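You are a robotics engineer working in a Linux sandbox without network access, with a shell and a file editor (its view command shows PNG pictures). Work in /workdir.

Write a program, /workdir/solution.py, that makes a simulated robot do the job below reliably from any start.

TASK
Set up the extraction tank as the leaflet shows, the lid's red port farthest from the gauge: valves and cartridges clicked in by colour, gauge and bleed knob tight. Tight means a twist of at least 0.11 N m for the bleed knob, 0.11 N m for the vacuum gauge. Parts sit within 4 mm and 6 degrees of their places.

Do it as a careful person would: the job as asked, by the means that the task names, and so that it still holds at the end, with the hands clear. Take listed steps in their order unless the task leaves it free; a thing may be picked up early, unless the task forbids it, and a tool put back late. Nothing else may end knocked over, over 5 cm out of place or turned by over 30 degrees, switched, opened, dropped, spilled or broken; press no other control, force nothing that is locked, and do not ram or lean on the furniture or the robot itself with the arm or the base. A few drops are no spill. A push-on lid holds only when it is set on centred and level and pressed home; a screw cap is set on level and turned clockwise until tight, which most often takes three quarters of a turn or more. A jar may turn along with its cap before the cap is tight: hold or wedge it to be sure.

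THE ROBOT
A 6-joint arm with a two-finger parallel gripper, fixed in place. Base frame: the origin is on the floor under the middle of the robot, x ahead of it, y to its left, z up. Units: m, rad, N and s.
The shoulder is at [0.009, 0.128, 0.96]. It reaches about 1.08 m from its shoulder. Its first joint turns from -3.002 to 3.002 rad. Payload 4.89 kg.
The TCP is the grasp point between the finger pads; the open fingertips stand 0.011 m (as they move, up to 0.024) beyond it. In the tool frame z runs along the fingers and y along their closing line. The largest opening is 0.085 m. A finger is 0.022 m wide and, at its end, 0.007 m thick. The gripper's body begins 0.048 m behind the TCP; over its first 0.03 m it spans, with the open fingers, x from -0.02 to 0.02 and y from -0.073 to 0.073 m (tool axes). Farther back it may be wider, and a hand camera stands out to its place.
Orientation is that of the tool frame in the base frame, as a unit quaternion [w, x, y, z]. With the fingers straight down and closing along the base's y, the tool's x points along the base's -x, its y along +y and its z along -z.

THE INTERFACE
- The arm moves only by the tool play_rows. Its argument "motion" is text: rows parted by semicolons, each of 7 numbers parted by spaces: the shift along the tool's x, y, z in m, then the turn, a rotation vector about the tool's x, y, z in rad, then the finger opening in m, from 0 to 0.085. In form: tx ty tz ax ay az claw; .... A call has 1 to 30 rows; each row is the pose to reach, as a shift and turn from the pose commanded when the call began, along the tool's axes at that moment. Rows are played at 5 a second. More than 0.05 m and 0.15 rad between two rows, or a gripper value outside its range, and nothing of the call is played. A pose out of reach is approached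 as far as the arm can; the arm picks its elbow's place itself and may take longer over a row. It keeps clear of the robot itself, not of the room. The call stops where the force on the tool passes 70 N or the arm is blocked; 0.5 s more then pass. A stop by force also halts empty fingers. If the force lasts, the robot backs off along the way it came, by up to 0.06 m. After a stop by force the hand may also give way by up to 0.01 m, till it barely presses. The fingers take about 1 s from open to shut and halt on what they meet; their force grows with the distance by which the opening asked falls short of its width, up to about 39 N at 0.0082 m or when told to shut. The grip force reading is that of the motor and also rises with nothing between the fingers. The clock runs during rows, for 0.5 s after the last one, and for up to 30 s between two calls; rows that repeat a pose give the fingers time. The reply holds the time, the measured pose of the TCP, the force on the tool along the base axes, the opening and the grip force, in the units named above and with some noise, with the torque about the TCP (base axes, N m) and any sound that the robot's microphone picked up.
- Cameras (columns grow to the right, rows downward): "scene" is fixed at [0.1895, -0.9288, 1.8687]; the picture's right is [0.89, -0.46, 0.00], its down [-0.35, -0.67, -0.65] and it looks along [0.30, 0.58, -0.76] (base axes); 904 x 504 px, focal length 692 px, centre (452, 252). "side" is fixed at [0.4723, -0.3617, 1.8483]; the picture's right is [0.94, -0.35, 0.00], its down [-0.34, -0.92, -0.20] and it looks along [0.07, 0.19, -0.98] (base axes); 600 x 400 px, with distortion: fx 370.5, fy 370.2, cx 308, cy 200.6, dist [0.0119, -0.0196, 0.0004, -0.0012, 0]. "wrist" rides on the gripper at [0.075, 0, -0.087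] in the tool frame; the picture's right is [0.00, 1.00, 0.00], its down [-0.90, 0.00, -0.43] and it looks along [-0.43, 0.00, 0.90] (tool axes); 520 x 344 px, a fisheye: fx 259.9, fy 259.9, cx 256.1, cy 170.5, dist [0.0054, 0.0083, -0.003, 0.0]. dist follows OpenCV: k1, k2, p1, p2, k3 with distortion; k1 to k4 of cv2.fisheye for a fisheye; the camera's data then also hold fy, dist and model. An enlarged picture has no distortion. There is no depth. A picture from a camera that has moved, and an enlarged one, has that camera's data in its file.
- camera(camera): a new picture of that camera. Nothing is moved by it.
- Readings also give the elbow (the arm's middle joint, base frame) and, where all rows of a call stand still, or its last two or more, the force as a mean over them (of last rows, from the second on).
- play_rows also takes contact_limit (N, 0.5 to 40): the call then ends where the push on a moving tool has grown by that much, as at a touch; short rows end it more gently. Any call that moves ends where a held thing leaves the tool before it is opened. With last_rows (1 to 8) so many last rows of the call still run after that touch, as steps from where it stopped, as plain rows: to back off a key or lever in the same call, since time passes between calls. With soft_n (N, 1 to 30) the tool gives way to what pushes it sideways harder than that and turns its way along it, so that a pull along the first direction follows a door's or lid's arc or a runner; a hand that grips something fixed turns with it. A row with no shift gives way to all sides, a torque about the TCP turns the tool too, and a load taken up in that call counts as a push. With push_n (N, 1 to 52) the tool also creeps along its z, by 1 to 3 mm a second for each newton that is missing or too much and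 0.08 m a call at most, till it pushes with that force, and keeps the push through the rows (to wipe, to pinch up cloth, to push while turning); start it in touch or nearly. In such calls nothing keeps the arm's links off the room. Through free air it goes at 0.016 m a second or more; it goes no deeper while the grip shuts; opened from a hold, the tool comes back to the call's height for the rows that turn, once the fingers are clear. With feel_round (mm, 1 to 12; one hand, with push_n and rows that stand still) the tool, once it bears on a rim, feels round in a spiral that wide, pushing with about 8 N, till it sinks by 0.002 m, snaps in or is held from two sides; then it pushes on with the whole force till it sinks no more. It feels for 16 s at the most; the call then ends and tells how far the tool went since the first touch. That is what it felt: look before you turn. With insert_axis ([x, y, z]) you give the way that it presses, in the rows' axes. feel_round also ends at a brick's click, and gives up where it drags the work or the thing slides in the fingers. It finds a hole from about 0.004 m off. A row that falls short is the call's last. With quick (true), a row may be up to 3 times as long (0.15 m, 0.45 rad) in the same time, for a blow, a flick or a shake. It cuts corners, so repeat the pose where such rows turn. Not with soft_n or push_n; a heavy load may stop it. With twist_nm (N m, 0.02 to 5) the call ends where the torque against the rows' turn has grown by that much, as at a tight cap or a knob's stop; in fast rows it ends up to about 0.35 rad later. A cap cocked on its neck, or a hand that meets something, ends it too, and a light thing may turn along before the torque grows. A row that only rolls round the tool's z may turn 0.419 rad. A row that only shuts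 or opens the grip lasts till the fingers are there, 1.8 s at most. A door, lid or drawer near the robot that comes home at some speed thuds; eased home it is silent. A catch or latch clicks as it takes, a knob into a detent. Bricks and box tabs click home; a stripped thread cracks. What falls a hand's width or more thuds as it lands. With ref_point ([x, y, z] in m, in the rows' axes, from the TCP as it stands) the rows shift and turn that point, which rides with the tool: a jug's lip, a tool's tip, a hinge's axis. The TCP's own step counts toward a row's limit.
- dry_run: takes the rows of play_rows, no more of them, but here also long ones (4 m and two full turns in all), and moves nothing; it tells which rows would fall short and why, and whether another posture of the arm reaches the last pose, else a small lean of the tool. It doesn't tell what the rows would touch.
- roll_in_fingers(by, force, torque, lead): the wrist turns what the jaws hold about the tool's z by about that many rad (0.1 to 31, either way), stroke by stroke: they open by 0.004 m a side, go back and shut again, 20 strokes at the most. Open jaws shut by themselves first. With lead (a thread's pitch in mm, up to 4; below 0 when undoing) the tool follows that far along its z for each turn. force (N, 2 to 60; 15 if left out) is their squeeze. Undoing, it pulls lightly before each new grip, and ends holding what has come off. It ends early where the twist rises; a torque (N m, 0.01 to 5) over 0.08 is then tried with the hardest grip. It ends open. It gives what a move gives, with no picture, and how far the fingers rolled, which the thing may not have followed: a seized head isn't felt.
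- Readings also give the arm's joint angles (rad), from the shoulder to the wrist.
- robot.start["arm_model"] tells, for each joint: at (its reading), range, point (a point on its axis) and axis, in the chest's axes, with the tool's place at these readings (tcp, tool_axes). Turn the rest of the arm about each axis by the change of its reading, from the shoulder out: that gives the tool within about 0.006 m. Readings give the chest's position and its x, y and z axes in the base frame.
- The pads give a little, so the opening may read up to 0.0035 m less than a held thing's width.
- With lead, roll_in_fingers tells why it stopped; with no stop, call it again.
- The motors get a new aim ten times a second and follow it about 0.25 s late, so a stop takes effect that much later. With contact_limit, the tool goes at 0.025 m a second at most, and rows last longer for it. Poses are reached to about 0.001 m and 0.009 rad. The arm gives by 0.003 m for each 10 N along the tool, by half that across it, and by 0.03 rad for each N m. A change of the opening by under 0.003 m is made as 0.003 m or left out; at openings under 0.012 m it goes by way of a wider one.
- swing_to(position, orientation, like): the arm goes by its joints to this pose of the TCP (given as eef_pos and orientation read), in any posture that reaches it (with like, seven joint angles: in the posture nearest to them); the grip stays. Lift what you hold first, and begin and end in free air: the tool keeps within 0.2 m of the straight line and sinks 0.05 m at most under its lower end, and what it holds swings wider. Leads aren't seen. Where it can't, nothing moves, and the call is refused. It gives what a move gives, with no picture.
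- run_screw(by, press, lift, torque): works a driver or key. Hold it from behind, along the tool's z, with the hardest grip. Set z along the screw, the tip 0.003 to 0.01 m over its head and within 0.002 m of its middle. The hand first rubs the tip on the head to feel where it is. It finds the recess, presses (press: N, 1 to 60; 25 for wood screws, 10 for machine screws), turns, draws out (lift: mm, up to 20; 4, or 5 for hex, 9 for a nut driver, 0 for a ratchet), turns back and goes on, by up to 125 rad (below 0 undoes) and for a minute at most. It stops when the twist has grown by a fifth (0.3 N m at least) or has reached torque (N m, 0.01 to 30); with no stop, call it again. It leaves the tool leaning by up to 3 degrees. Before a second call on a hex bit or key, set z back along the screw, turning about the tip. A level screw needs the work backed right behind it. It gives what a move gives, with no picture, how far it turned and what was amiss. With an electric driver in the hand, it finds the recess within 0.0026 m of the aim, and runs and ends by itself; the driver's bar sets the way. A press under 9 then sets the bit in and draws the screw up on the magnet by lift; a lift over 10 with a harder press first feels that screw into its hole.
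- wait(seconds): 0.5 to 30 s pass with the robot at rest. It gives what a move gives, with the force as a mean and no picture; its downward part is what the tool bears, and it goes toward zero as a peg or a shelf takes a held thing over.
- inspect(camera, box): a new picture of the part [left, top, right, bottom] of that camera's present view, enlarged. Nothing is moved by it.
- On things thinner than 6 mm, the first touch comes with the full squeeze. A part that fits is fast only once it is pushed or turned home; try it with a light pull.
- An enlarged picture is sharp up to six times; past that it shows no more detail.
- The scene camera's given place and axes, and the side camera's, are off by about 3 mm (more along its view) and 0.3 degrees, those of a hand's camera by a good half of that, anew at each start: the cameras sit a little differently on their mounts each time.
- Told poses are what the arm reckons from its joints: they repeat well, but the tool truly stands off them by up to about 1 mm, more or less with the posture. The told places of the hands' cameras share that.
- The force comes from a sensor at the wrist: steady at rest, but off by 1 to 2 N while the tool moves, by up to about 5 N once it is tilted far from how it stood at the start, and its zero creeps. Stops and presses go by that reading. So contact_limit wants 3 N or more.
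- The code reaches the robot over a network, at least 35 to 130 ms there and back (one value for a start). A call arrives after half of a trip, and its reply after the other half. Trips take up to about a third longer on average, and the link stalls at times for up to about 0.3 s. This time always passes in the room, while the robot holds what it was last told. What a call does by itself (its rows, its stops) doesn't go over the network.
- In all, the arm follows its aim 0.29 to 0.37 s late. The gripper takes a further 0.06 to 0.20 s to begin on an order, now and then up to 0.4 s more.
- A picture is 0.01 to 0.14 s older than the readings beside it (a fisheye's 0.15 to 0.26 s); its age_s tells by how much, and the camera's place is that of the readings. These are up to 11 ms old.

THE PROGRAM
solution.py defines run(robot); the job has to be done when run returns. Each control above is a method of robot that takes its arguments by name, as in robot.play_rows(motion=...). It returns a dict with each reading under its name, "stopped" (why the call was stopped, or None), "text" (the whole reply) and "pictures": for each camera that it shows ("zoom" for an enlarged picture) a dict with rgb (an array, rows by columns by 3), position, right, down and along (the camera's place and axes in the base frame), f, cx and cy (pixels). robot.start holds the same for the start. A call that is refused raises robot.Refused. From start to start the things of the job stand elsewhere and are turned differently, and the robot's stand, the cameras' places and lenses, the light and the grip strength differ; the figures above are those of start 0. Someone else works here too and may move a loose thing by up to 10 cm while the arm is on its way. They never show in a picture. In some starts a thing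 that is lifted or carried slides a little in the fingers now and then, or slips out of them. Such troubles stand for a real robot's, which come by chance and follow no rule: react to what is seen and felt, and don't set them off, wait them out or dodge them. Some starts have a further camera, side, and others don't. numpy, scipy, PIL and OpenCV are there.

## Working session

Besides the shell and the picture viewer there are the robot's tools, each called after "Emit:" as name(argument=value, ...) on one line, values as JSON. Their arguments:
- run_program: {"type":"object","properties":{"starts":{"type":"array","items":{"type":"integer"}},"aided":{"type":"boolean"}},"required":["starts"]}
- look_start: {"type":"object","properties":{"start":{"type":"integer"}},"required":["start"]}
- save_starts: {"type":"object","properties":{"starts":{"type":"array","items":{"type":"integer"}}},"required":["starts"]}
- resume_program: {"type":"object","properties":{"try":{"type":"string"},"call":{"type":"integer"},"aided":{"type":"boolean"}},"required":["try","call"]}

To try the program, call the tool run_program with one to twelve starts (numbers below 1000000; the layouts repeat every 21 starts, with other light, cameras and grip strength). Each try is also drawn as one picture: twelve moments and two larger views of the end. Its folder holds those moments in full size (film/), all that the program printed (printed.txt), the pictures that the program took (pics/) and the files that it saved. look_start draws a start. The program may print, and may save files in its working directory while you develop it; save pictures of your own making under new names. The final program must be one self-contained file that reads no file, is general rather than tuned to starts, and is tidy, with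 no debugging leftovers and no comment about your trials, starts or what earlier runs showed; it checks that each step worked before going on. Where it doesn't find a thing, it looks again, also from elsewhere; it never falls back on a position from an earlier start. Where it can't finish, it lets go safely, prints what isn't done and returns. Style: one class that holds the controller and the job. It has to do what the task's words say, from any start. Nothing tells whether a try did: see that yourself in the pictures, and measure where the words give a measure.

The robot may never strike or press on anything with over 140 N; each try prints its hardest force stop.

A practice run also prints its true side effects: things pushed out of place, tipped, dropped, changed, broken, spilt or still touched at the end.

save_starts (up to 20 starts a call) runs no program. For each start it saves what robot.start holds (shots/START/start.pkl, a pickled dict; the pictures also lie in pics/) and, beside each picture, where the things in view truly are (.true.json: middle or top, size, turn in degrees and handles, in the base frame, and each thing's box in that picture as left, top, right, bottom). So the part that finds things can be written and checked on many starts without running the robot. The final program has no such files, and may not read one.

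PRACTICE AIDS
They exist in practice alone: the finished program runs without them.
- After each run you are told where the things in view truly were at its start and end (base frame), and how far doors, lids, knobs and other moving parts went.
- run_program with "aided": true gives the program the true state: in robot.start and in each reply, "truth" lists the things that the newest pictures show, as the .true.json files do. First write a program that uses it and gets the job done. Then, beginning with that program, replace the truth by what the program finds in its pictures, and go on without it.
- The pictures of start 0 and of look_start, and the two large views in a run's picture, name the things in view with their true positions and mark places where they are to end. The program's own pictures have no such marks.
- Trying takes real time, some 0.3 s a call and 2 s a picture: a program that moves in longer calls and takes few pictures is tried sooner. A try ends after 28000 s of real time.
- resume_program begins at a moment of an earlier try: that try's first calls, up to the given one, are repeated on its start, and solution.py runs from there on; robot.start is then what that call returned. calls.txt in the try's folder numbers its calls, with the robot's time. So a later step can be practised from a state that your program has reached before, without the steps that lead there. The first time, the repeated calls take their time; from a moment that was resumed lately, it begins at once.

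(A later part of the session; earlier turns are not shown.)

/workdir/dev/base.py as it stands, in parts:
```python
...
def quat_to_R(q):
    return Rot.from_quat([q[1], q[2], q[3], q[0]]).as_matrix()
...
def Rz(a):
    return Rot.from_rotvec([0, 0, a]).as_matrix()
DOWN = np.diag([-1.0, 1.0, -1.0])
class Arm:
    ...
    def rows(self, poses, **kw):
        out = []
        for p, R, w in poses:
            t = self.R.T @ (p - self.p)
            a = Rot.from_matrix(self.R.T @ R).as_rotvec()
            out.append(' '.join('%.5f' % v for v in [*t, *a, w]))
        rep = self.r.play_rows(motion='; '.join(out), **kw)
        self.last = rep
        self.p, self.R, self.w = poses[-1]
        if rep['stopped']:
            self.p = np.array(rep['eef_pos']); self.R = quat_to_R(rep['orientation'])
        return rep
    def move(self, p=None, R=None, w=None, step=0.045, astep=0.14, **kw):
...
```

Emit:
run_program(starts=[2], aided=true)

```text
start 2: the program ran to its end; ended at 3 s after 12 calls; force stops 0; side effects: none; picture: runs/003_start2/film.png
truly, at the start (base frame, m): vial holder middle [0.602, 0.195, 0.781], turned -90.0 degrees; collecting vial middle [0.646, -0.232, 0.776], turned 125.0 degrees; collecting vial middle [0.799, -0.352, 0.776], turned -108.0 degrees; collecting vial middle [0.71, -0.226, 0.776], turned -146.0 degrees; collecting vial middle [0.847, -0.324, 0.776], turned 126.0 degrees; tank lid middle [0.767, 0.2, 0.776], turned -90.0 degrees; red flow valve middle [0.677, 0.174, 0.768], turned -90.0 degrees; red cartridge middle [0.667, -0.312, 0.788], turned -90.0 degrees; yellow flow valve middle [0.677, 0.278, 0.768], turned -90.0 degrees; yellow cartridge middle [0.695, -0.4, 0.757], turned -109.0 degrees;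 green flow valve middle [0.675, 0.089, 0.756], turned 158.0 degrees; green cartridge middle [0.624, -0.165, 0.757], turned -109.0 degrees; blue flow valve middle [0.677, 0.226, 0.768], turned -90.0 degrees; blue cartridge middle [0.632, -0.375, 0.757], turned 90.0 degrees; bleed knob middle [0.747, -0.39, 0.764], turned -90.0 degrees; vacuum gauge middle [0.747, -0.31, 0.772], turned -90.0 degrees
truly, at the end (base frame, m): vial holder middle [0.602, 0.195, 0.781], turned -90.0 degrees; collecting vial middle [0.646, -0.232, 0.776], turned 125.0 degrees; collecting vial middle [0.799, -0.352, 0.776], turned -108.0 degrees; collecting vial middle [0.71, -0.226, 0.776], turned -146.0 degrees; collecting vial middle [0.847, -0.324, 0.776], turned 126.0 degrees; tank lid middle [0.767, 0.2, 0.776], turned -90.0 degrees; red flow valve middle [0.677, 0.174, 0.768], turned -90.0 degrees; red cartridge middle [0.667, -0.312, 0.788], turned -90.0 degrees; yellow flow valve middle [0.677, 0.278, 0.768], turned -90.0 degrees; yellow cartridge middle [0.695, -0.4, 0.757], turned -109.0 degrees; green flow valve middle [0.675, 0.089, 0.756], turned 158.0 degrees; green cartridge middle [0.624, -0.165, 0.757], turned -109.0 degrees; blue flow valve middle [0.677, 0.226, 0.768], turned -90.0 degrees; blue cartridge middle [0.632, -0.375, 0.757], turned 90.0 degrees; bleed knob middle [0.747, -0.39, 0.764], turned -90.0 degrees; vacuum gauge middle [0.747, -0.31, 0.772], turned -90.0 degrees
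1.87 times; it has an f, cx and cy of its own
{'position': array([0.381 , 0.6418, 1.3981]), 'right': array([-0.9279, -0.3729,  0.    ]), 'down': array([-0.2213,  0.5506, -0.8049]), 'along': array([ 0.3001, -0.7468, -0.5934]), 'f': 1125.7, 'cx': 801.1, 'cy': 367.7, 'age_s': 0.05, 'rgb': (504, 904, 3)}
clock: 2.8
eef_pos: [0.7797, -0.0493, 0.9994]
orientation: [0.294, 0.001, 0.956, 0.0]
ft_force: [1.0, 1.8, 0.2]
torque: [-0.24, 0.14, -0.21]
width: 0.0851
grip_force: 0.1
joint angles: [-0.316, 0.374, 0.0, 1.763, 2.71, 1.395, -0.262]
elbow: [0.2101, -0.042, 1.3559]
joints allow a turn about the tool's z of: [3.316, -2.793]
chest position: [0.0, -0.0, 0.9599]
chest axes: [[1.0, 0.0, -0.0001], [0.0, 1.0, 0.0], [0.0001, 0.0, 1.0]]
dict_keys(['stopped', 'text', 'clock', 'eef_pos', 'orientation', 'ft_force', 'torque', 'width', 'grip_force', 'joint angles', 'elbow', "joints allow a turn about the tool's z of", 'chest position', 'chest axes', 'truth', 'pictures']) dict_keys([])
taken
1.61 times; it has an f, cx and cy of its own
{'position': array([ 0.6687, -0.0492,  1.0295]), 'right': array([9.0e-04, 1.0e+00, 1.9e-03]), 'down': array([ 0.501 , -0.0021,  0.8655]), 'along': array([ 8.655e-01,  1.000e-04, -5.010e-01]), 'f': 417.5, 'cx': 250.4, 'cy': 367.1, 'age_s': 0.234, 'rgb': (520, 520, 3)}
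```

```bash
cd /workdir; ls runs/003_start2 runs/003_start2/*/; cat runs/003_start2/calls.txt; head -c 1500 runs/003_start2/printed.txt
```

```text
runs/003_start2:
calls.txt
film
film.png
pics
printed.txt
solution.py

runs/003_start2/film/:
00_0s.png
01_0s.png
02_0s.png
03_0s.png
04_0s.png
05_0s.png
06_3s.png
07_3s.png
08_3s.png
09_3s.png
10_3s.png
11_3s.png

runs/003_start2/pics/:
000_scene.json
000_scene.png
000_side.json
000_side.png
000_wrist.json
000_wrist.png
001_zoom.json
001_zoom.png
002_zoom.json
002_zoom.png
003_zoom.json
003_zoom.png
004_zoom.json
004_zoom.png
005_zoom.json
005_zoom.png
006_zoom.json
006_zoom.png
007_zoom.json
007_zoom.png
008_zoom.json
008_zoom.png
009_zoom.json
009_zoom.png
011_wrist.json
011_wrist.png
012_zoom.json
012_zoom.png
1 0.1 s inspect
2 0.2 s inspect
3 0.3 s inspect
4 0.4 s inspect
5 0.5 s inspect
6 0.6 s inspect
7 0.7 s inspect
8 0.8 s inspect
9 0.9 s inspect
10 2.8 s play_rows
11 2.9 s camera
12 3.0 s inspect
1.87 times; it has an f, cx and cy of its own
{'position': array([0.381 , 0.6418, 1.3981]), 'right': array([-0.9279, -0.3729,  0.    ]), 'down': array([-0.2213,  0.5506, -0.8049]), 'along': array([ 0.3001, -0.7468, -0.5934]), 'f': 1125.7, 'cx': 801.1, 'cy': 367.7, 'age_s': 0.05, 'rgb': (504, 904, 3)}
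clock: 2.8
eef_pos: [0.7797, -0.0493, 0.9994]
orientation: [0.294, 0.001, 0.956, 0.0]
ft_force: [1.0, 1.8, 0.2]
torque: [-0.24, 0.14, -0.21]
width: 0.0851
grip_force: 0.1
joint angles: [-0.316, 0.374, 0.0, 1.763, 2.71, 1.395, -0.262]
elbow: [0.2101, -0.042, 1.3559]
joints allow a turn about the tool's z of: [3.316, -2.793]
chest position: [0.0, -0.0, 0.9599]
chest axes: [[1.0, 0.0, -0.0001], [0.0, 1.0, 0.0], [0.0001, 0.0, 1.0]]
dict_keys(['stopped', 'text', 'clock', 'eef_pos', 'orientation', 'ft_force', 'torque', 'width', 'grip_force', 'joint angles', 'elbow', "joints allow a turn about the tool's z of", 'chest position', 'chest axes', 'truth', 'pictures']) dict_keys([])
taken
1.61 times; it has an f, cx and cy of its own
{'position': array([ 0.6687, -0.0492,  1.0295]), 'right': array([9.0e-04, 1.0e+00, 1.9e-03]), 'down': array([ 0.501 , -0.0021,  0.8655]), 'along': array([ 8.655e-01,  1.000e-04, -5.010e-01]), 'f': 417.5, 'cx': 250.4, 'cy': 367.1, 'age_s': 0.234, 'rgb': (520, 520, 3)}
```

View /workdir/runs/003_start2/pics/012_zoom.png

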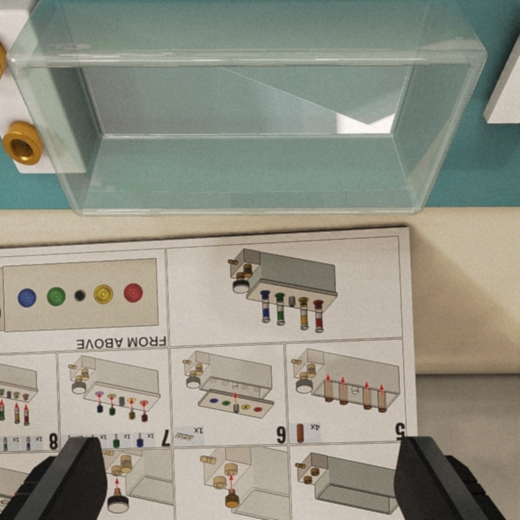

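View /workdir/runs/003_start2/pics/003_zoom.png

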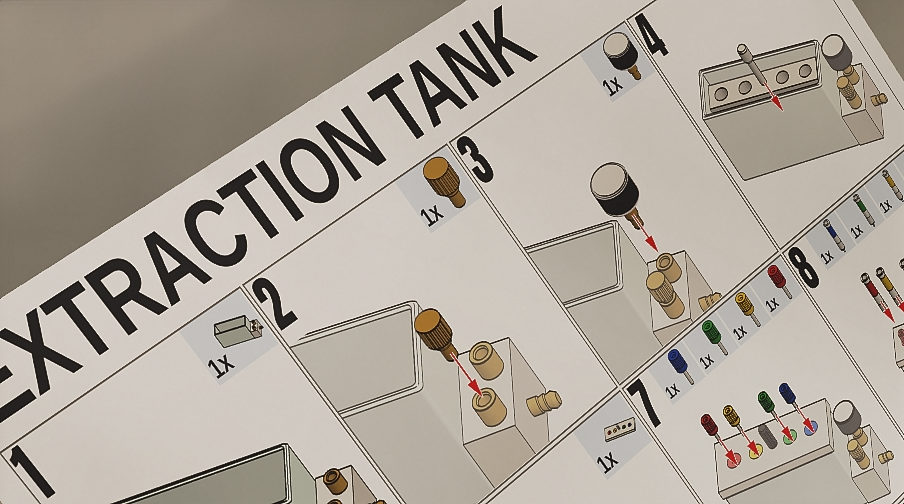

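View /workdir/runs/003_start2/pics/011_wrist.png

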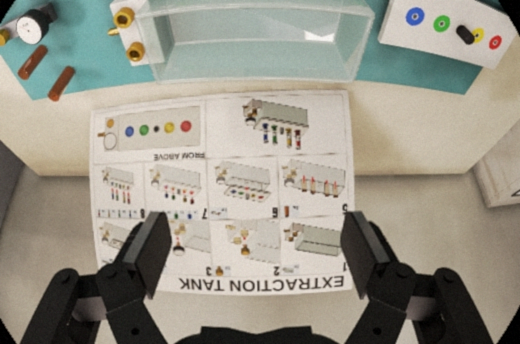

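View /workdir/runs/003_start2/film.png

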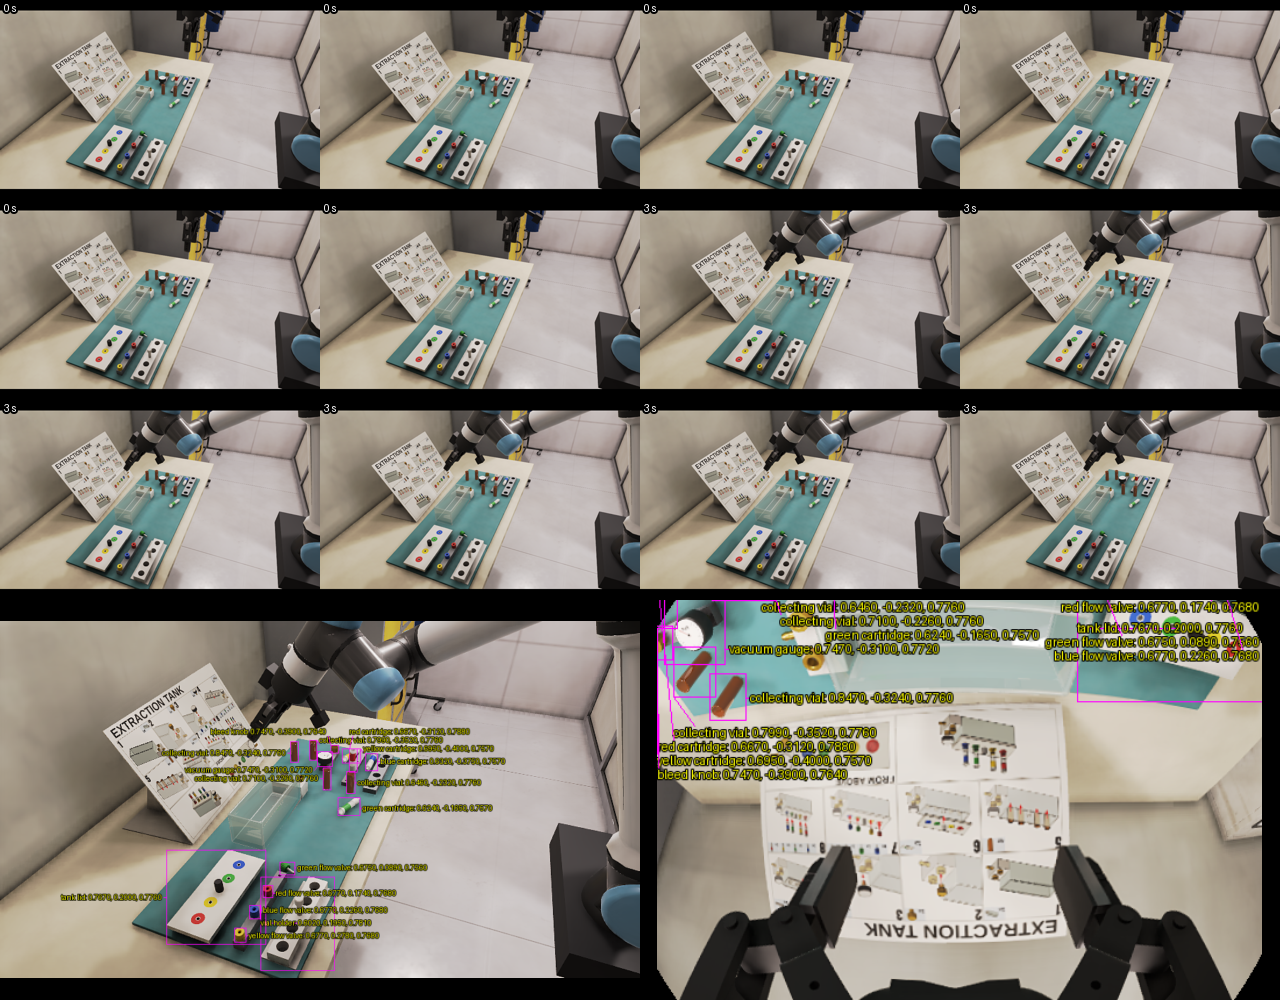

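```bash
cd /workdir; python3 -c "
from PIL import Image
W=Image.new('RGB',(1808,1008))
for j,k in enumerate([5,6,7,8]):
    W.paste(Image.open(f'runs/003_start2/pics/00{k}_zoom.png'),((j%2)*904,(j//2)*504))
W.save('pics/leaf.png')
"; cat runs/003_start2/pics/005_zoom.json
```

```text
{"position": [0.381, 0.6418, 1.3981], "right": [-0.9279, -0.3729, 0.0], "down": [-0.2213, 0.5506, -0.8049], "along": [0.3001, -0.7468, -0.5934], "f": 3377.2, "cx": 1667.2, "cy": 347.2, "age_s": 0.05}
```

View /workdir/pics/leaf.png

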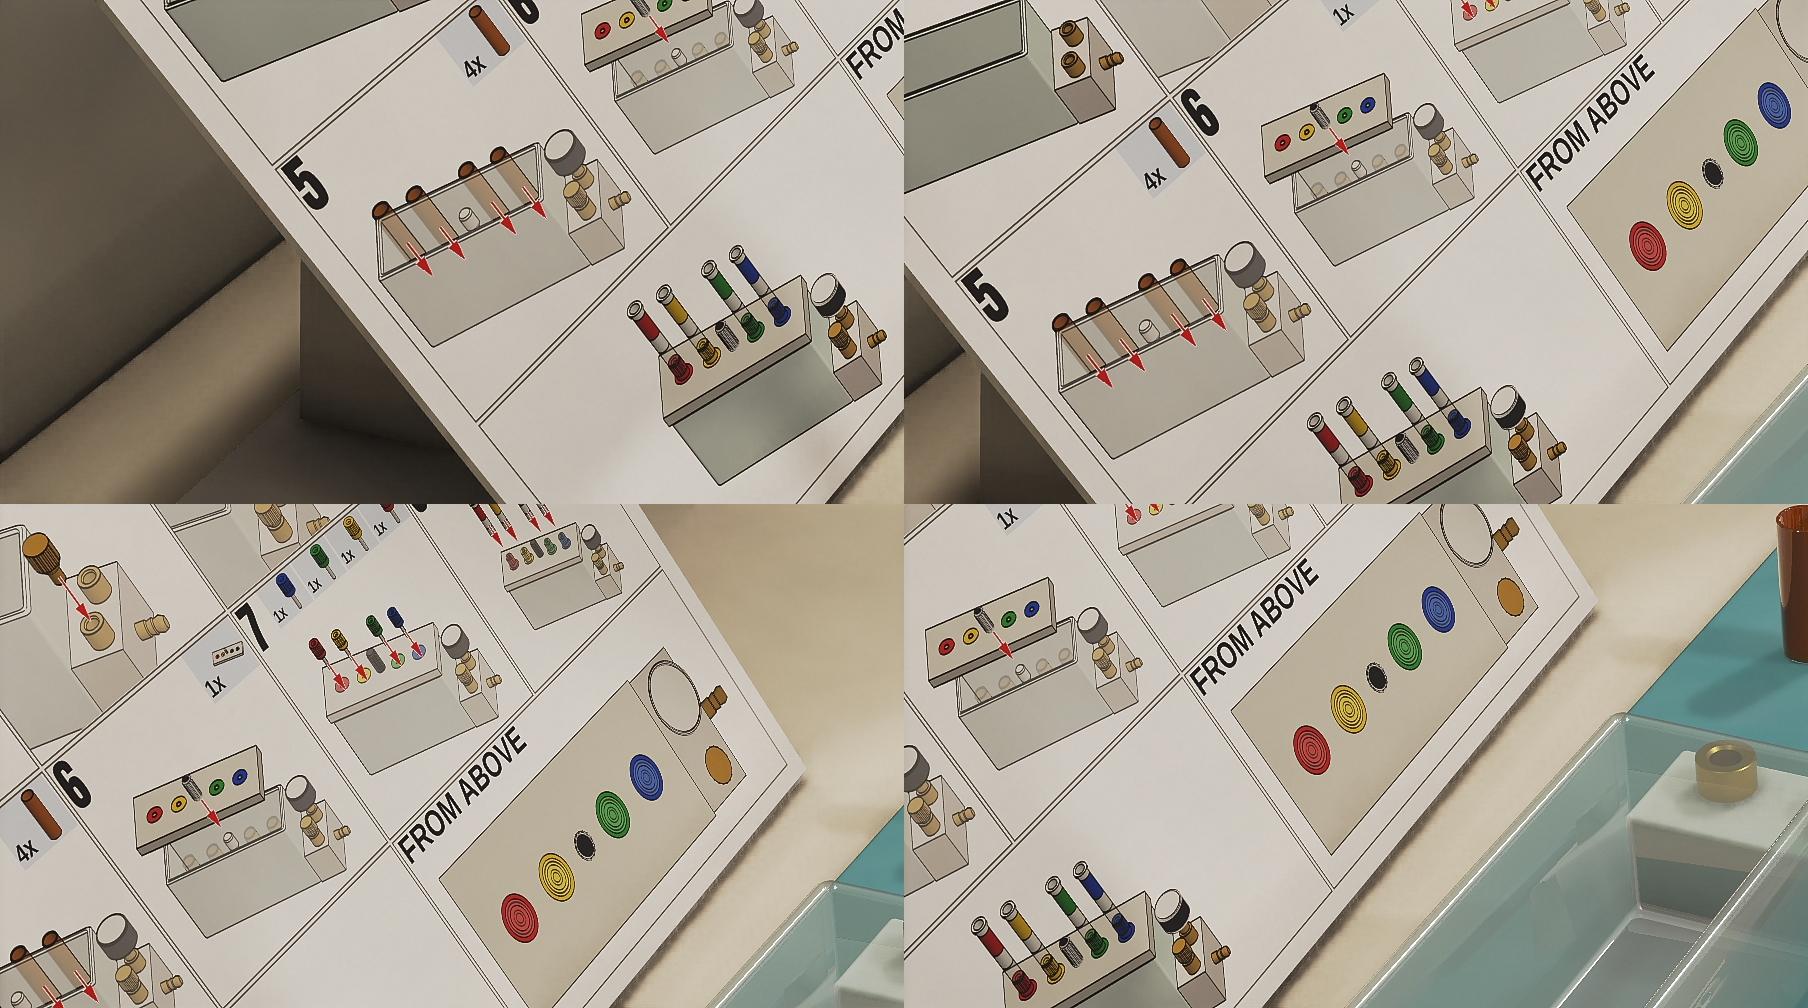

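```bash
cd /workdir; cat >> dev/base.py <<'EOF'

CAM_T = np.array([0.075, 0, -0.087])
def project(pic, P):
    P = np.atleast_2d(P) - np.asarray(pic['position'])
    x, y, z = P @ pic['right'], P @ pic['down'], P @ pic['along']
    if pic.get('model') == 'fisheye':
        r = np.hypot(x, y) + 1e-12
        th = np.arctan2(r, z); k = pic['dist']
        d = th * (1 + k[0]*th**2 + k[1]*th**4 + k[2]*th**6 + k[3]*th**8) / r
        return np.stack([pic['cx'] + pic['f']*x*d, pic['cy'] + pic['fy']*y*d], -1)
    return np.stack([pic['cx'] + pic['f']*x/z, pic['cy'] + pic['f']*y/z], -1)

def cam_pose(target, dist, az, tilt):
    """tool pose so the camera's axis hits target; az: heading of view; tilt: from straight down"""
    R = Rz(az) @ Rot.from_rotvec([0, -(tilt - 0.4470), 0]).as_matrix() @ DOWN
    along = R @ np.array([-0.4323, 0, 0.9018])
    return np.array(target) - dist * along - R @ CAM_T, R

def zoom(a, P, rad):
    t = a.R.T @ (np.array(P) - a.p) - CAM_T
    w = a.r.start['pictures']['wrist']
    pic = dict(w, position=np.zeros(3), right=np.array([0,1.,0]), down=np.array([-0.9018,0,-0.4323]), along=np.array([-0.4323,0,0.9018]))
    u, v = project(pic, t)[0]
    h = w['f'] * rad / np.linalg.norm(t)
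    box = [int(max(0,u-h)), int(max(0,v-h)), int(min(520,u+h)), int(min(344,v+h))]
    return a.r.inspect(camera='wrist', box=box)
def truth(rep):
    return {t['name'] + ('' if 'collecting' not in t['name'] else str(i)): t for i, t in enumerate(rep['truth'] if isinstance(rep['truth'], list) else rep['truth']['things'])}
EOF
cat dev/base.py > solution.py; cat >> solution.py <<'EOF'

def run(robot):
    a = Arm(robot)
    print(robot.start['truth'])
    def view(name, P, rad, dist, az, tilt):
        p, R = cam_pose(P, dist, az, tilt)
        a.move([a.p[0], a.p[1], max(a.p[2], 0.93)])
        a.move([p[0], p[1], max(p[2], 0.93)], R)
        r = a.move(p, R)
        robot.wait(seconds=0.5)
        z = zoom(a, P, rad)
        print(name, r['stopped'], p.round(3), z['text'])
    view('holder', [0.582,0.186,0.781], 0.11, 0.25, 0, 0)
    view('holder', [0.582,0.186,0.781], 0.11, 0.25, 0, 0.9)
    view('holder', [0.582,0.186,0.781], 0.08, 0.25, -1.57, 0.9)
    view('lid', [0.767,0.1,0.776], 0.12, 0.25, 0, 0)
    view('lid', [0.767,0.1,0.776], 0.12, 0.28, -1.57, 1.0)
    view('port', [0.767,0.126,0.776], 0.025, 0.2, 0, 0.3)
    view('gV', [0.634,-0.006,0.756], 0.025, 0.2, 0, 0)
    view('rV', [0.648,0.058,0.756], 0.025, 0.2, 1.0, 0.7)
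    view('bV', [0.677,0.126,0.768], 0.035, 0.2, -1.0, 0.7)
    view('vial', [0.616,-0.221,0.776], 0.04, 0.2, 0, 0.7)
    view('tank', [0.77,-0.13,0.78], 0.15, 0.3, 0, 0)
    view('tank', [0.77,-0.13,0.78], 0.15, 0.3, 0, 0.9)
    view('block', [0.77,-0.25,0.78], 0.05, 0.22, 1.2, 0.6)
    view('yC', [0.69,-0.544,0.757], 0.045, 0.2, 0, 0)
    view('bC', [0.667,-0.464,0.788], 0.05, 0.22, -0.6, 0.7)
    view('knob', [0.742,-0.586,0.753], 0.025, 0.2, -0.6, 1.0)
    view('gauge', [0.774,-0.428,0.769], 0.04, 0.24, -1.0, 1.0)
    view('all', [0.68,-0.43,0.76], 0.17, 0.3, 0, 0)
EOF
```

```text
(no output)
```

Emit:
run_program(starts=[0], aided=true)

```text
start 0: the program ran to its end; ended at 99 s after 90 calls; force stops 0; side effects: none; picture: runs/004_start0/film.png
truly, at the start (base frame, m): vial holder middle [0.582, 0.186, 0.781], turned -97.0 degrees; collecting vial middle [0.724, -0.32, 0.776], turned 90.0 degrees; collecting vial middle [0.616, -0.221, 0.776], turned 28.0 degrees; collecting vial middle [0.687, -0.315, 0.776], turned -139.0 degrees; collecting vial middle [0.565, -0.505, 0.776], turned 5.0 degrees; tank lid middle [0.767, 0.1, 0.776], turned -90.0 degrees; red flow valve middle [0.648, 0.058, 0.756], turned -120.0 degrees; red cartridge middle [0.701, -0.423, 0.757], turned 72.0 degrees; yellow flow valve middle [0.706, 0.165, 0.756], turned 77.0 degrees; yellow cartridge middle [0.69, -0.544, 0.757], turned -172.0 degrees; green flow valve middle [0.634, -0.006, 0.756], turned 4.0 degrees; green cartridge middle [0.717, -0.357, 0.757], turned 105.0 degrees; blue flow valve middle [0.677, 0.126, 0.768], turned -90.0 degrees; blue cartridge middle [0.667, -0.464, 0.788], turned -90.0 degrees; bleed knob middle [0.742, -0.586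, 0.753], turned 162.0 degrees; vacuum gauge middle [0.774, -0.428, 0.769], turned -36.0 degrees
truly, at the end (base frame, m): vial holder middle [0.582, 0.186, 0.781], turned -97.0 degrees; collecting vial middle [0.724, -0.32, 0.776], turned 90.0 degrees; collecting vial middle [0.616, -0.221, 0.776], turned 28.0 degrees; collecting vial middle [0.687, -0.315, 0.776], turned -139.0 degrees; collecting vial middle [0.565, -0.505, 0.776], turned 5.0 degrees; tank lid middle [0.767, 0.1, 0.776], turned -90.0 degrees; red flow valve middle [0.648, 0.058, 0.756], turned -120.0 degrees; red cartridge middle [0.701, -0.423, 0.757], turned 72.0 degrees; yellow flow valve middle [0.706, 0.165, 0.756], turned 77.0 degrees; yellow cartridge middle [0.69, -0.544, 0.757], turned -172.0 degrees; green flow valve middle [0.634, -0.006, 0.756], turned 4.0 degrees; green cartridge middle [0.717, -0.357, 0.757], turned 105.0 degrees; blue flow valve middle [0.677, 0.126, 0.768], turned -90.0 degrees; blue cartridge middle [0.667, -0.464, 0.788], turned -90.0 degrees; bleed knob middle [0.742, -0.586, 0.753], turned 162.0 degrees; vacuum gauge middle [0.774, -0.428, 0.769], turned -36.0 degrees
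 [0.017, 0.017, 0.036], 'yaw': 77.0, 'tilt': 90, 'foot_top_z': [0.748, 0.765]}, {'name': 'yellow cartridge', 'centre': [0.69, -0.544, 0.757], 'size': [0.02, 0.02, 0.074], 'yaw': -172.0, 'tilt': 88, 'foot_top_z': [0.745, 0.768]}, {'name': 'green flow valve', 'centre': [0.634, -0.006, 0.756], 'size': [0.017, 0.017, 0.036], 'yaw': 4.0, 'tilt': 90, 'foot_top_z': [0.748, 0.765]}, {'name': 'green cartridge', 'centre': [0.717, -0.357, 0.757], 'size': [0.02, 0.02, 0.074], 'yaw': 105.0, 'tilt': 88, 'foot_top_z': [0.745, 0.768]}, {'name': 'blue flow valve', 'centre': [0.677, 0.126, 0.768], 'size': [0.017, 0.017, 0.036], 'yaw': -90.0, 'tilt': 0, 'foot_top_z': [0.75, 0.786]}, {'name': 'blue cartridge', 'centre': [0.667, -0.464, 0.788], 'size': [0.02, 0.02, 0.074], 'yaw': -90.0, 'tilt': 0, 'foot_top_z': [0.751, 0.825]}, {'name': 'bleed knob', 'centre': [0.742, -0.586, 0.753], 'size': [0.022, 0.022, 0.026], 'yaw': 162.0, 'tilt': 0, 'foot_top_z': [0.74, 0.766]}, {'name': 'vacuum gauge', 'centre': [0.774, -0.428, 0.769], 'size': [0.042, 0.042, 0.042], 'yaw': -36.0, 'tilt': 0, 'foot_top_z': [0.748, 0.79]}]
holder None [0.612 0.186 0.92 ] 1.98 times; it has an f, cx and cy of its own
holder None [0.492 0.186 0.891] 1.98 times; it has an f, cx and cy of its own
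holder None [0.582 0.276 0.891] 2.90 times; it has an f, cx and cy of its own
lid None [0.797 0.1   0.915] 1.76 times; it has an f, cx and cy of its own
lid None [0.767 0.226 0.893] 2.05 times; it has an f, cx and cy of its own
port None [0.769 0.126 0.87 ] 7.46 times; it has an f, cx and cy of its own
gV None [ 0.664 -0.006  0.845] 7.46 times; it has an f, cx and cy of its own
rV None [0.629 0.029 0.844] 7.46 times; it has an f, cx and cy of its own
bV None [0.658 0.155 0.856] 5.60 times; it has an f, cx and cy of its own
vial None [ 0.582 -0.221  0.864] 4.87 times; it has an f, cx and cy of its own
tank None [ 0.8   -0.13   0.969] 1.66 times; it has an f, cx and cy of its own
tank None [ 0.64  -0.13   0.921] 1.66 times; it has an f, cx and cy of its own
block None [ 0.757 -0.284  0.887] 4.26 times; it has an f, cx and cy of its own
yC None [ 0.72  -0.544  0.846] 4.30 times; it has an f, cx and cy of its own
bC None [ 0.628 -0.437  0.891] 4.26 times; it has an f, cx and cy of its own
knob None [ 0.693 -0.553  0.826] 7.46 times; it has an f, cx and cy of its own
gauge None [ 0.724 -0.35   0.864] 5.87 times; it has an f, cx and cy of its own
all None [ 0.71  -0.43   0.949] 1.38 times; it has an f, cx and cy of its own
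```

```bash
cd /workdir; cat > dev/mont.py <<'EOF'
import sys, glob
from PIL import Image, ImageDraw
def mont(files, out, cols=3, size=520, rot=False):
    rows=(len(files)+cols-1)//cols
    W=Image.new('RGB',(cols*size,rows*size))
    for j,f in enumerate(files):
        im=Image.open(f).convert('RGB'); 
        s=size/max(im.size); 
        if s!=1: im=im.resize((int(im.size[0]*s),int(im.size[1]*s)),Image.LANCZOS)
        if rot: im=im.rotate(180)
        ImageDraw.Draw(im).text((3,3),f.split('/')[-1],fill=(255,0,255))
        W.paste(im,((j%cols)*size,(j//cols)*size))
    W.save(out)
if __name__=='__main__':
    out,cols,size=sys.argv[1],int(sys.argv[2]),int(sys.argv[3])
    mont(sys.argv[4:],out,cols,size)
EOF
python3 -c "
import sys,glob; sys.path.insert(0,'dev')
from mont import mont
f=sorted(glob.glob('runs/004_start0/pics/*zoom.png'))
mont(f[:9],'pics/a.png',rot=True); mont(f[9:],'pics/b.png',rot=True)
"
```

```text
(no output)
```

View /workdir/pics/a.png

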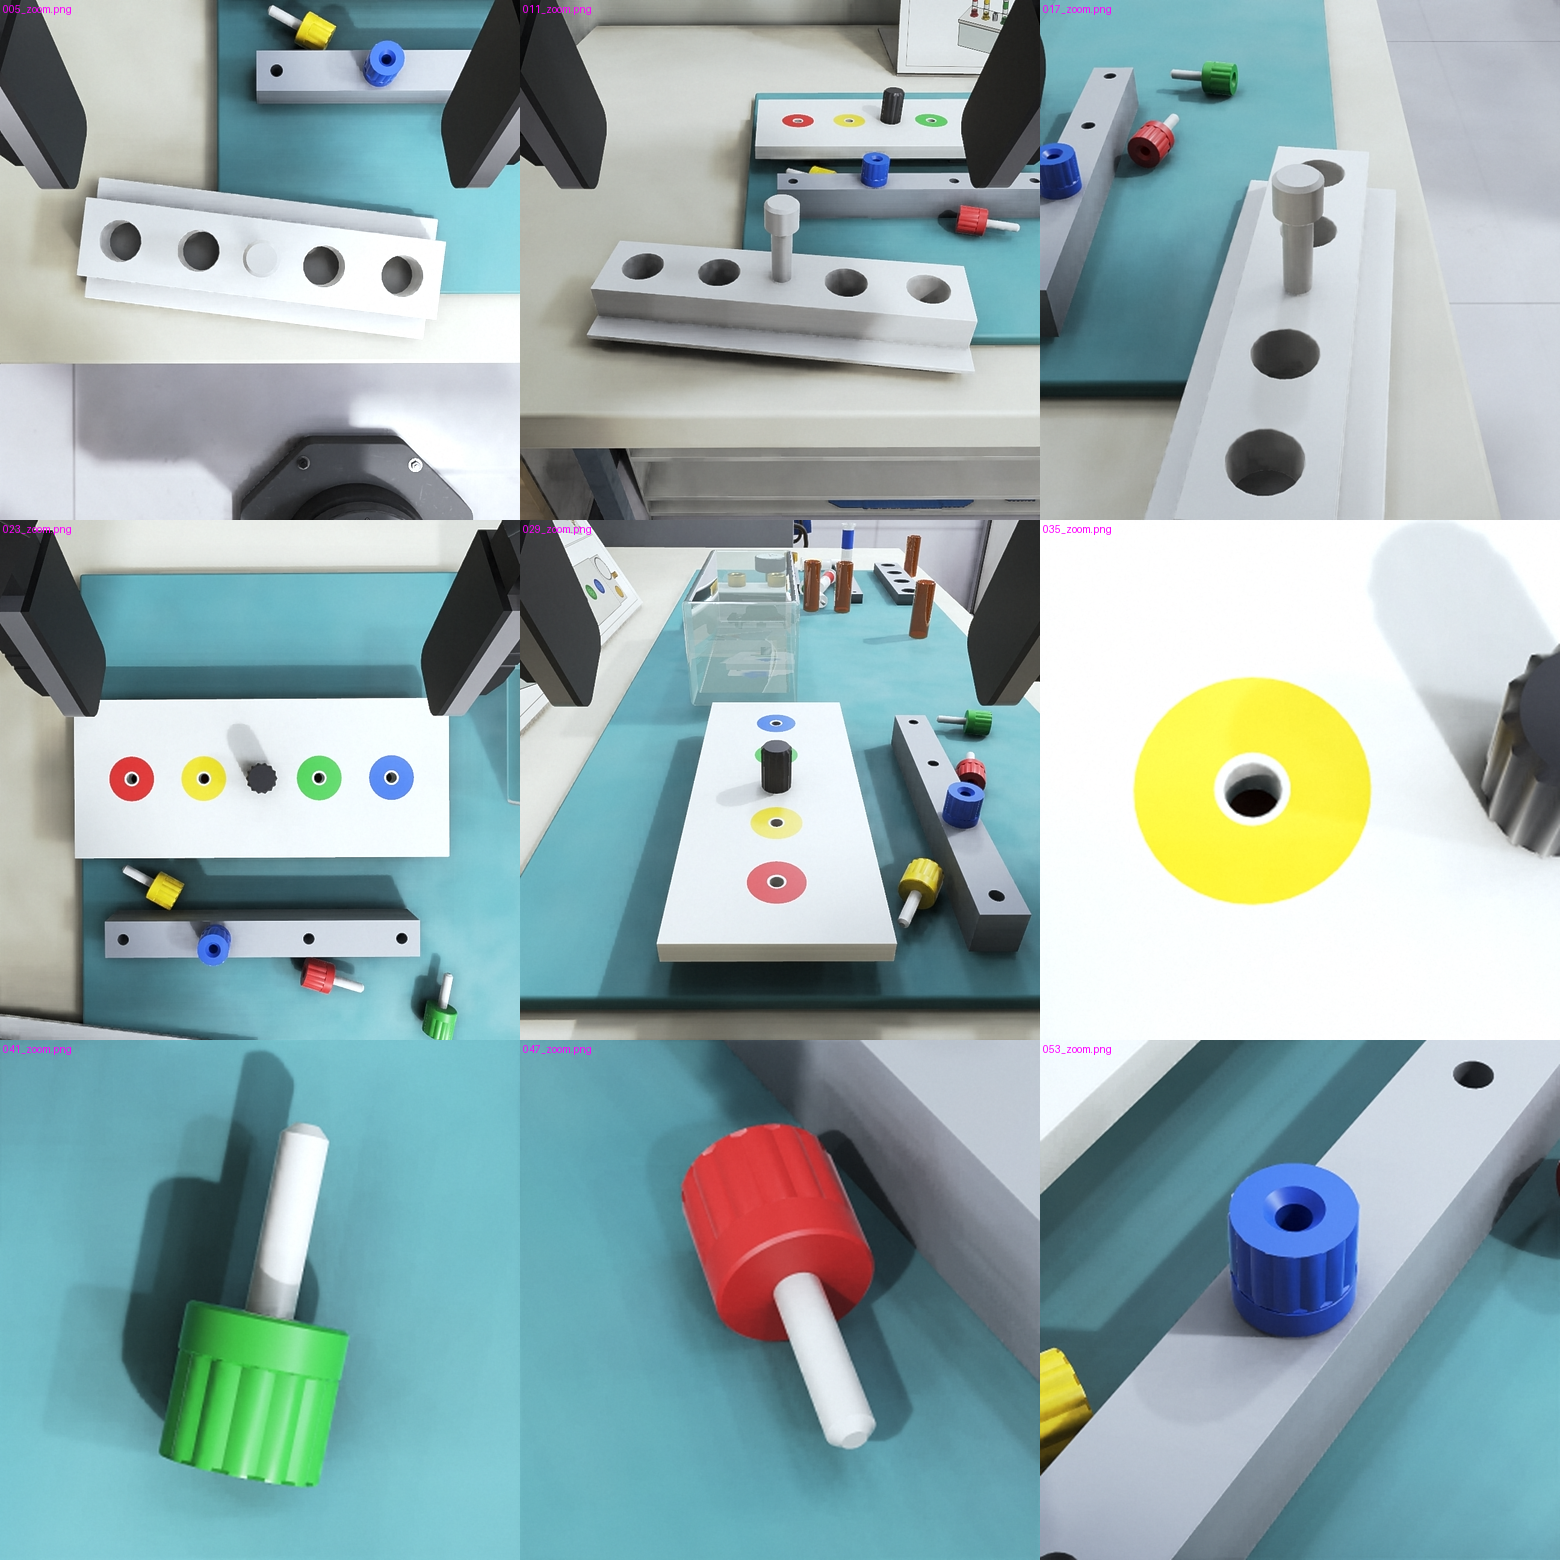

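View /workdir/pics/b.png

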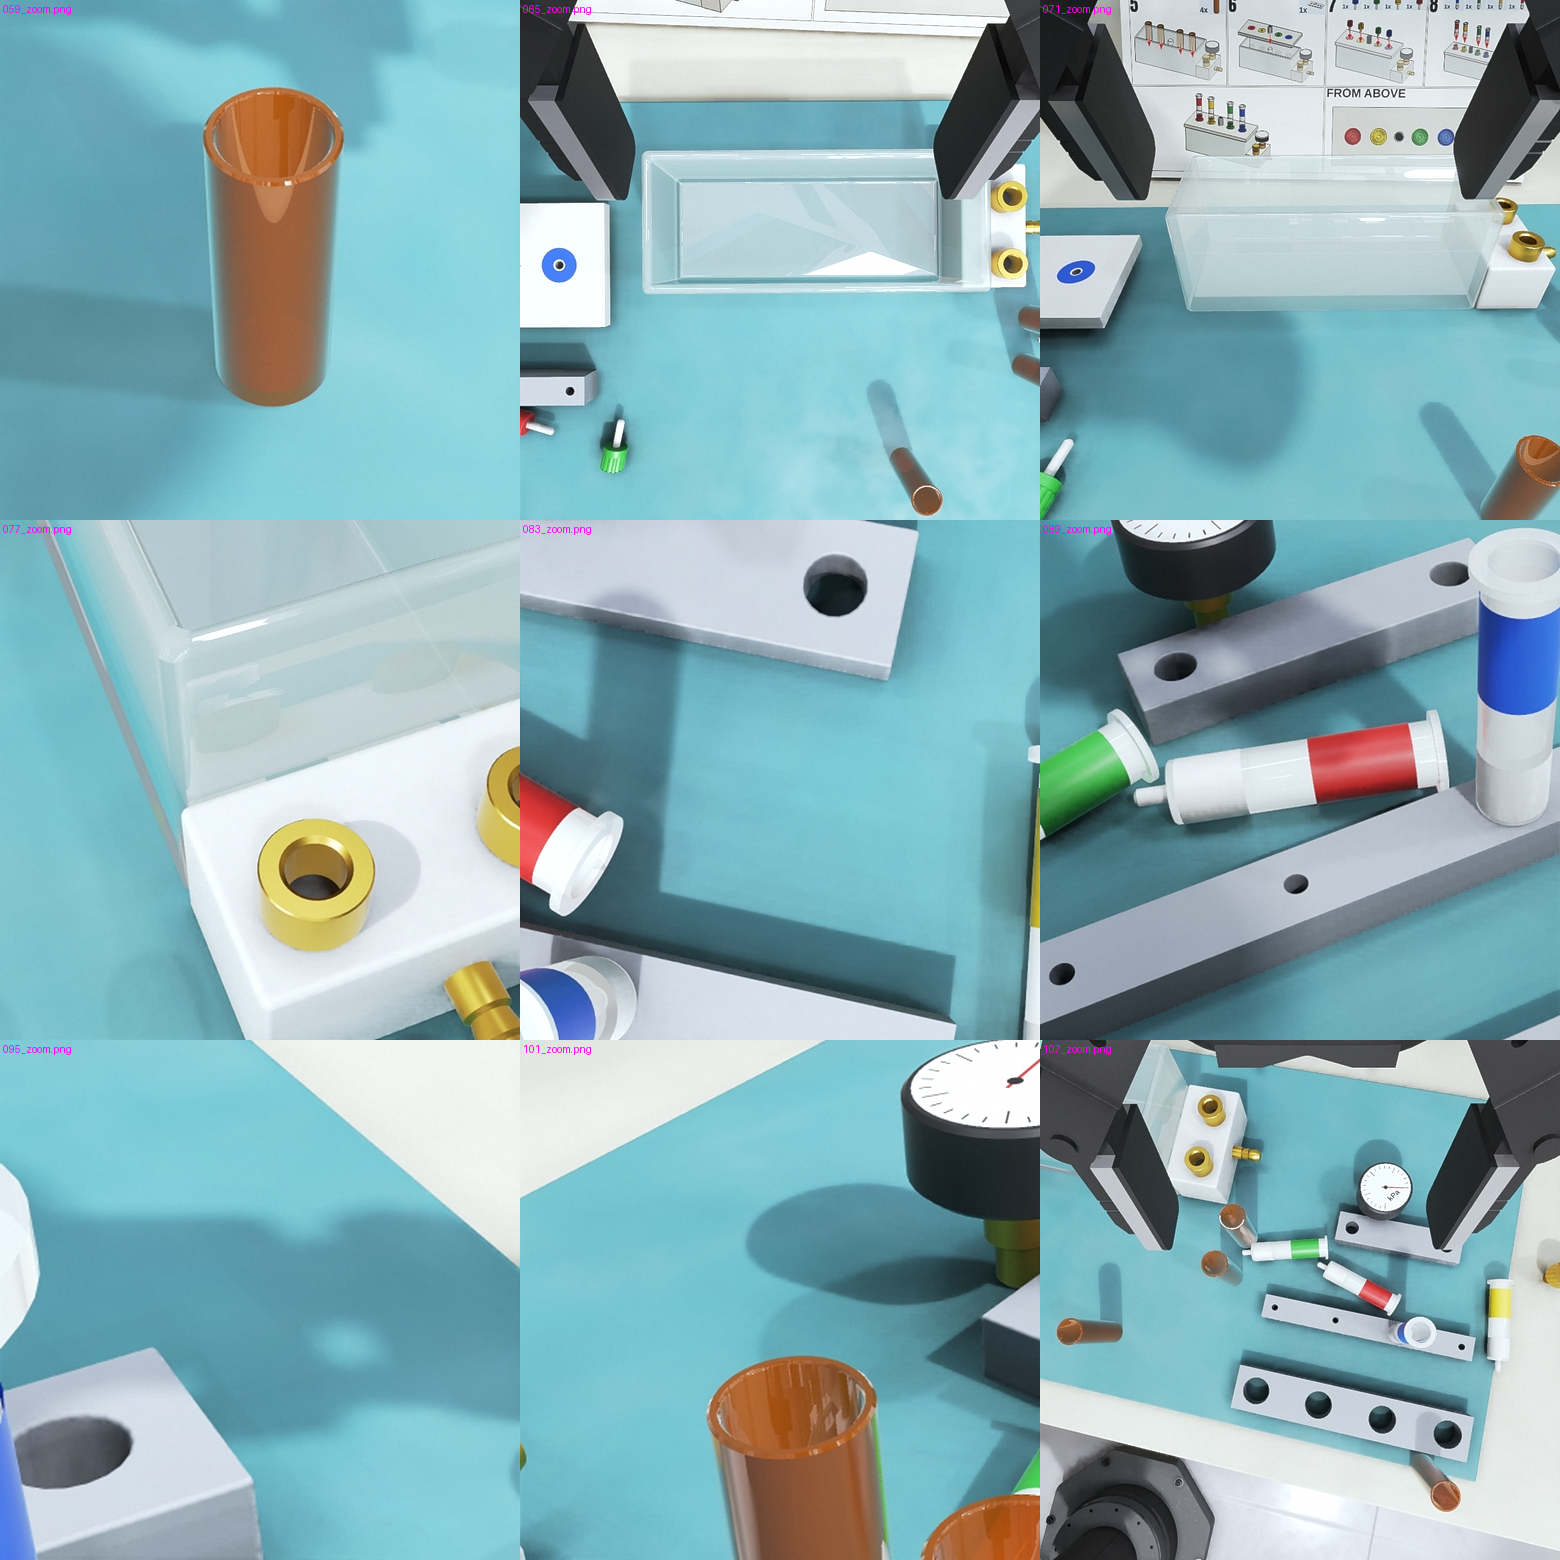

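```bash
cd /workdir; python3 -c "
import json,glob,numpy as np
for f in sorted(glob.glob('runs/004_start0/pics/*zoom.json')):
    d=json.load(open(f)); print(f[-13:],d['position'],d['right'],d['along'],d['f'],d['cx'],d['cy'])
"; sed -n 55,75p runs/004_start0/calls.txt; head -c 600 runs/004_start0/printed.txt
```

```text
005_zoom.json [0.582, 0.1858, 1.0311] [-0.0009, 1.0, 0.0013] [-0.0023, 0.0013, -1.0] 514.0 261.3 261.1
011_zoom.json [0.3854, 0.1861, 0.937] [-0.0007, 1.0, -0.0002] [0.784, 0.0004, -0.6207] 514.0 261.3 261.1
017_zoom.json [0.5819, 0.3825, 0.9367] [1.0, -0.0002, 0.0015] [0.0009, -0.7815, -0.6239] 754.1 261.8 261.5
023_zoom.json [0.7668, 0.0992, 1.0265] [0.0024, 1.0, 0.004] [-0.0022, 0.004, -1.0] 457.2 261.3 261.1
029_zoom.json [0.7666, 0.3356, 0.928] [1.0, -0.0015, -0.0023] [-0.0025, -0.8384, -0.5451] 531.7 261.4 261.1
035_zoom.json [0.7071, 0.1264, 0.9676] [0.0055, 1.0, 0.0003] [0.2964, -0.0015, -0.955] 1939.8 264.1 263.7
041_zoom.json [0.6344, -0.0059, 0.957] [0.0015, 1.0, -0.0008] [-0.0056, -0.0008, -1.0] 1939.8 264.1 263.7
047_zoom.json [0.5783, -0.0502, 0.9092] [-0.8418, 0.5398, -0.0002] [0.3469, 0.5408, -0.7663] 1939.8 264.1 263.7
053_zoom.json [0.6068, 0.2344, 0.9216] [0.8419, 0.5396, -0.0011] [0.3453, -0.5403, -0.7673] 1454.9 263.4 262.7
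059_zoom.json [0.4862, -0.2208, 0.9299] [0.0034, 1.0, 0.0026] [0.6438, -0.0002, -0.7652] 1265.1 260.4 262.3
065_zoom.json [0.7692, -0.1296, 1.0796] [0.0036, 1.0, -0.0009] [0.0017, -0.0009, -1.0] 432.5 260.0 261.0
071_zoom.json [0.5349, -0.1296, 0.9675] [0.0038, 1.0, 0.0018] [0.7803, -0.002, -0.6253] 432.5 260.0 261.0
077_zoom.json [0.7249, -0.3656, 0.962] [-0.9317, 0.3632, 0.0001] [0.204, 0.5234, -0.8273] 1106.1 260.1 262.0
083_zoom.json [0.6936, -0.5035, 0.9543] [-0.2134, 0.9755, 0.0528] [0.0887, 0.0732, -0.9934] 1116.7 262.6 262.0
089_zoom.json [0.523, -0.3772, 0.9466] [0.3689, 0.924, 0.1005] [0.6644, -0.1866, -0.7236] 1106.1 260.1 262.0
095_zoom.json [0.6063, -0.4631, 0.8527] [0.3699, 0.9234, 0.1026] [0.8263, -0.2766, -0.4906] 1939.8 264.1 263.7
101_zoom.json [0.6135, -0.2252, 0.9078] [0.7039, 0.7012, 0.1136] [0.6413, -0.5586, -0.526] 1524.8 263.2 262.8
107_zoom.json [0.65, -0.4016, 1.0607] [-0.2129, 0.9758, 0.0506] [0.0917, 0.0716, -0.9932] 358.8 261.2 260.9
55 63.3 s inspect
56 64.2 s play_rows
57 66.2 s play_rows
58 67.0 s play_rows
59 68.1 s wait
60 68.2 s inspect
61 69.0 s play_rows
62 71.4 s play_rows
63 72.3 s play_rows
64 73.3 s wait
65 73.4 s inspect
66 74.2 s play_rows
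67 76.7 s play_rows
68 77.9 s play_rows
69 78.9 s wait
70 79.0 s inspect
71 80.2 s play_rows
72 82.3 s play_rows
73 83.2 s play_rows
74 84.2 s wait
75 84.3 s inspect
[{'name': 'vial holder', 'centre': [0.582, 0.186, 0.781], 'size': [0.186, 0.066, 0.066], 'yaw': -97.0, 'tilt': 0, 'foot_top_z': [0.748, 0.814]}, {'name': 'collecting vial', 'centre': [0.724, -0.32, 0.776], 'size': [0.02, 0.02, 0.056], 'yaw': 90.0, 'tilt': 0, 'foot_top_z': [0.748, 0.804]}, {'name': 'collecting vial', 'centre': [0.616, -0.221, 0.776], 'size': [0.02, 0.02, 0.056], 'yaw': 28.0, 'tilt': 0, 'foot_top_z': [0.748, 0.804]}, {'name': 'collecting vial', 'centre': [0.687, -0.315, 0.776], 'size': [0.02, 0.02, 0.056], 'yaw': -139.0, 'tilt': 0, 'foot_top_z': [0.748, 0.804]}, {'name': 'collec
```

```bash
cd /workdir; python3 - <<'EOF'
s=open('dev/base.py').read()
s=s.replace("""        if rep['stopped']:
            self.p = np.array(rep['eef_pos']); self.R = quat_to_R(rep['orientation'])
""","""        e = np.linalg.norm(self.p - rep['eef_pos']); ea = Rot.from_matrix(self.R.T @ quat_to_R(rep['orientation'])).magnitude()
        if e > 0.004 or ea > 0.02: print('OFF', e, ea, rep['text'])
        self.p = np.array(rep['eef_pos']); self.R = quat_to_R(rep['orientation'])
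""")
open('dev/base.py','w').write(s)
EOF
cat dev/base.py > solution.py; cat >> solution.py <<'EOF'

def run(robot):
    a = Arm(robot)
    log = []
    def view(name, P, rad, dist, az, tilt):
        p, R = cam_pose(P, dist, az, tilt)
        a.move([a.p[0], a.p[1], max(a.p[2], 0.93)])
        a.move([p[0], p[1], max(p[2], 0.93)], R)
        r = a.move(p, R)
        r = robot.wait(seconds=0.5)
        z = zoom(a, P, rad)
        log.append((name, z['pictures']['zoom'], {k: v for k, v in r.items() if k != 'pictures'}))
    for az, tilt in [(0,0),(1.57,0.45),(2.6,0.45),(0,0.45),(-1.57,0.45),(0,0.9),(0.8,0.9)]:
        view('block', [0.77,-0.25,0.79], 0.05, 0.22, az, tilt)
    for az, tilt in [(0,0),(1.57,0.45),(0,0.7),(-1.57,0.45)]:
        view('tank', [0.77,-0.14,0.79], 0.14, 0.38, az, tilt)
    for az, tilt in [(0,0),(1.57,0.6),(0,0.7),(-1.57,0.6)]:
        view('lid', [0.767,0.1,0.776], 0.11, 0.3, az, tilt)
        view('holder', [0.582,0.186,0.781], 0.1, 0.3, az, tilt)
    for az, tilt in [(0,0),(0,0.8),(1.57,0.6)]:
        view('yC', [0.69,-0.544,0.757], 0.045, 0.22, az, tilt)
        view('knob', [0.742,-0.586,0.753], 0.025, 0.2, az, tilt+0.2)
        view('gauge', [0.774,-0.428,0.769], 0.04, 0.24, az, tilt+0.2)
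        view('stands', [0.67,-0.45,0.76], 0.14, 0.36, az, tilt)
    view('vial', [0.616,-0.221,0.776], 0.04, 0.2, 0, 0.1)
    view('vial', [0.616,-0.221,0.776], 0.04, 0.2, 1, 0.9)
    sc = robot.start['pictures']['scene']
    for az in (0.3, 1.87):
        for w in (0.085, 0.03, 0.016):
            v = np.array([0.6,-0.2,0.95]) - sc['position']
            yaw = np.arctan2(v[1], v[0]) + az - 0.3 - 1.57
            a.move([0.6,-0.2,0.95], Rz(yaw) @ DOWN, w)
            a.move(); r = a.move()
            u, vv = project(sc, a.p + [0,0,0.07])[0]
            z = robot.inspect(camera='scene', box=[int(u-110), int(vv-62), int(u+110), int(vv+62)])
            log.append(('hand', z['pictures']['zoom'], {k: v for k, v in r.items() if k != 'pictures'}))
            z = robot.camera(camera='wrist')
            log.append(('handw', z['pictures']['wrist'], {k: v for k, v in r.items() if k != 'pictures'}))
            if az > 1: break
    pickle.dump(log, open('log.pkl', 'wb'))
EOF
```

```text
(no output)
```

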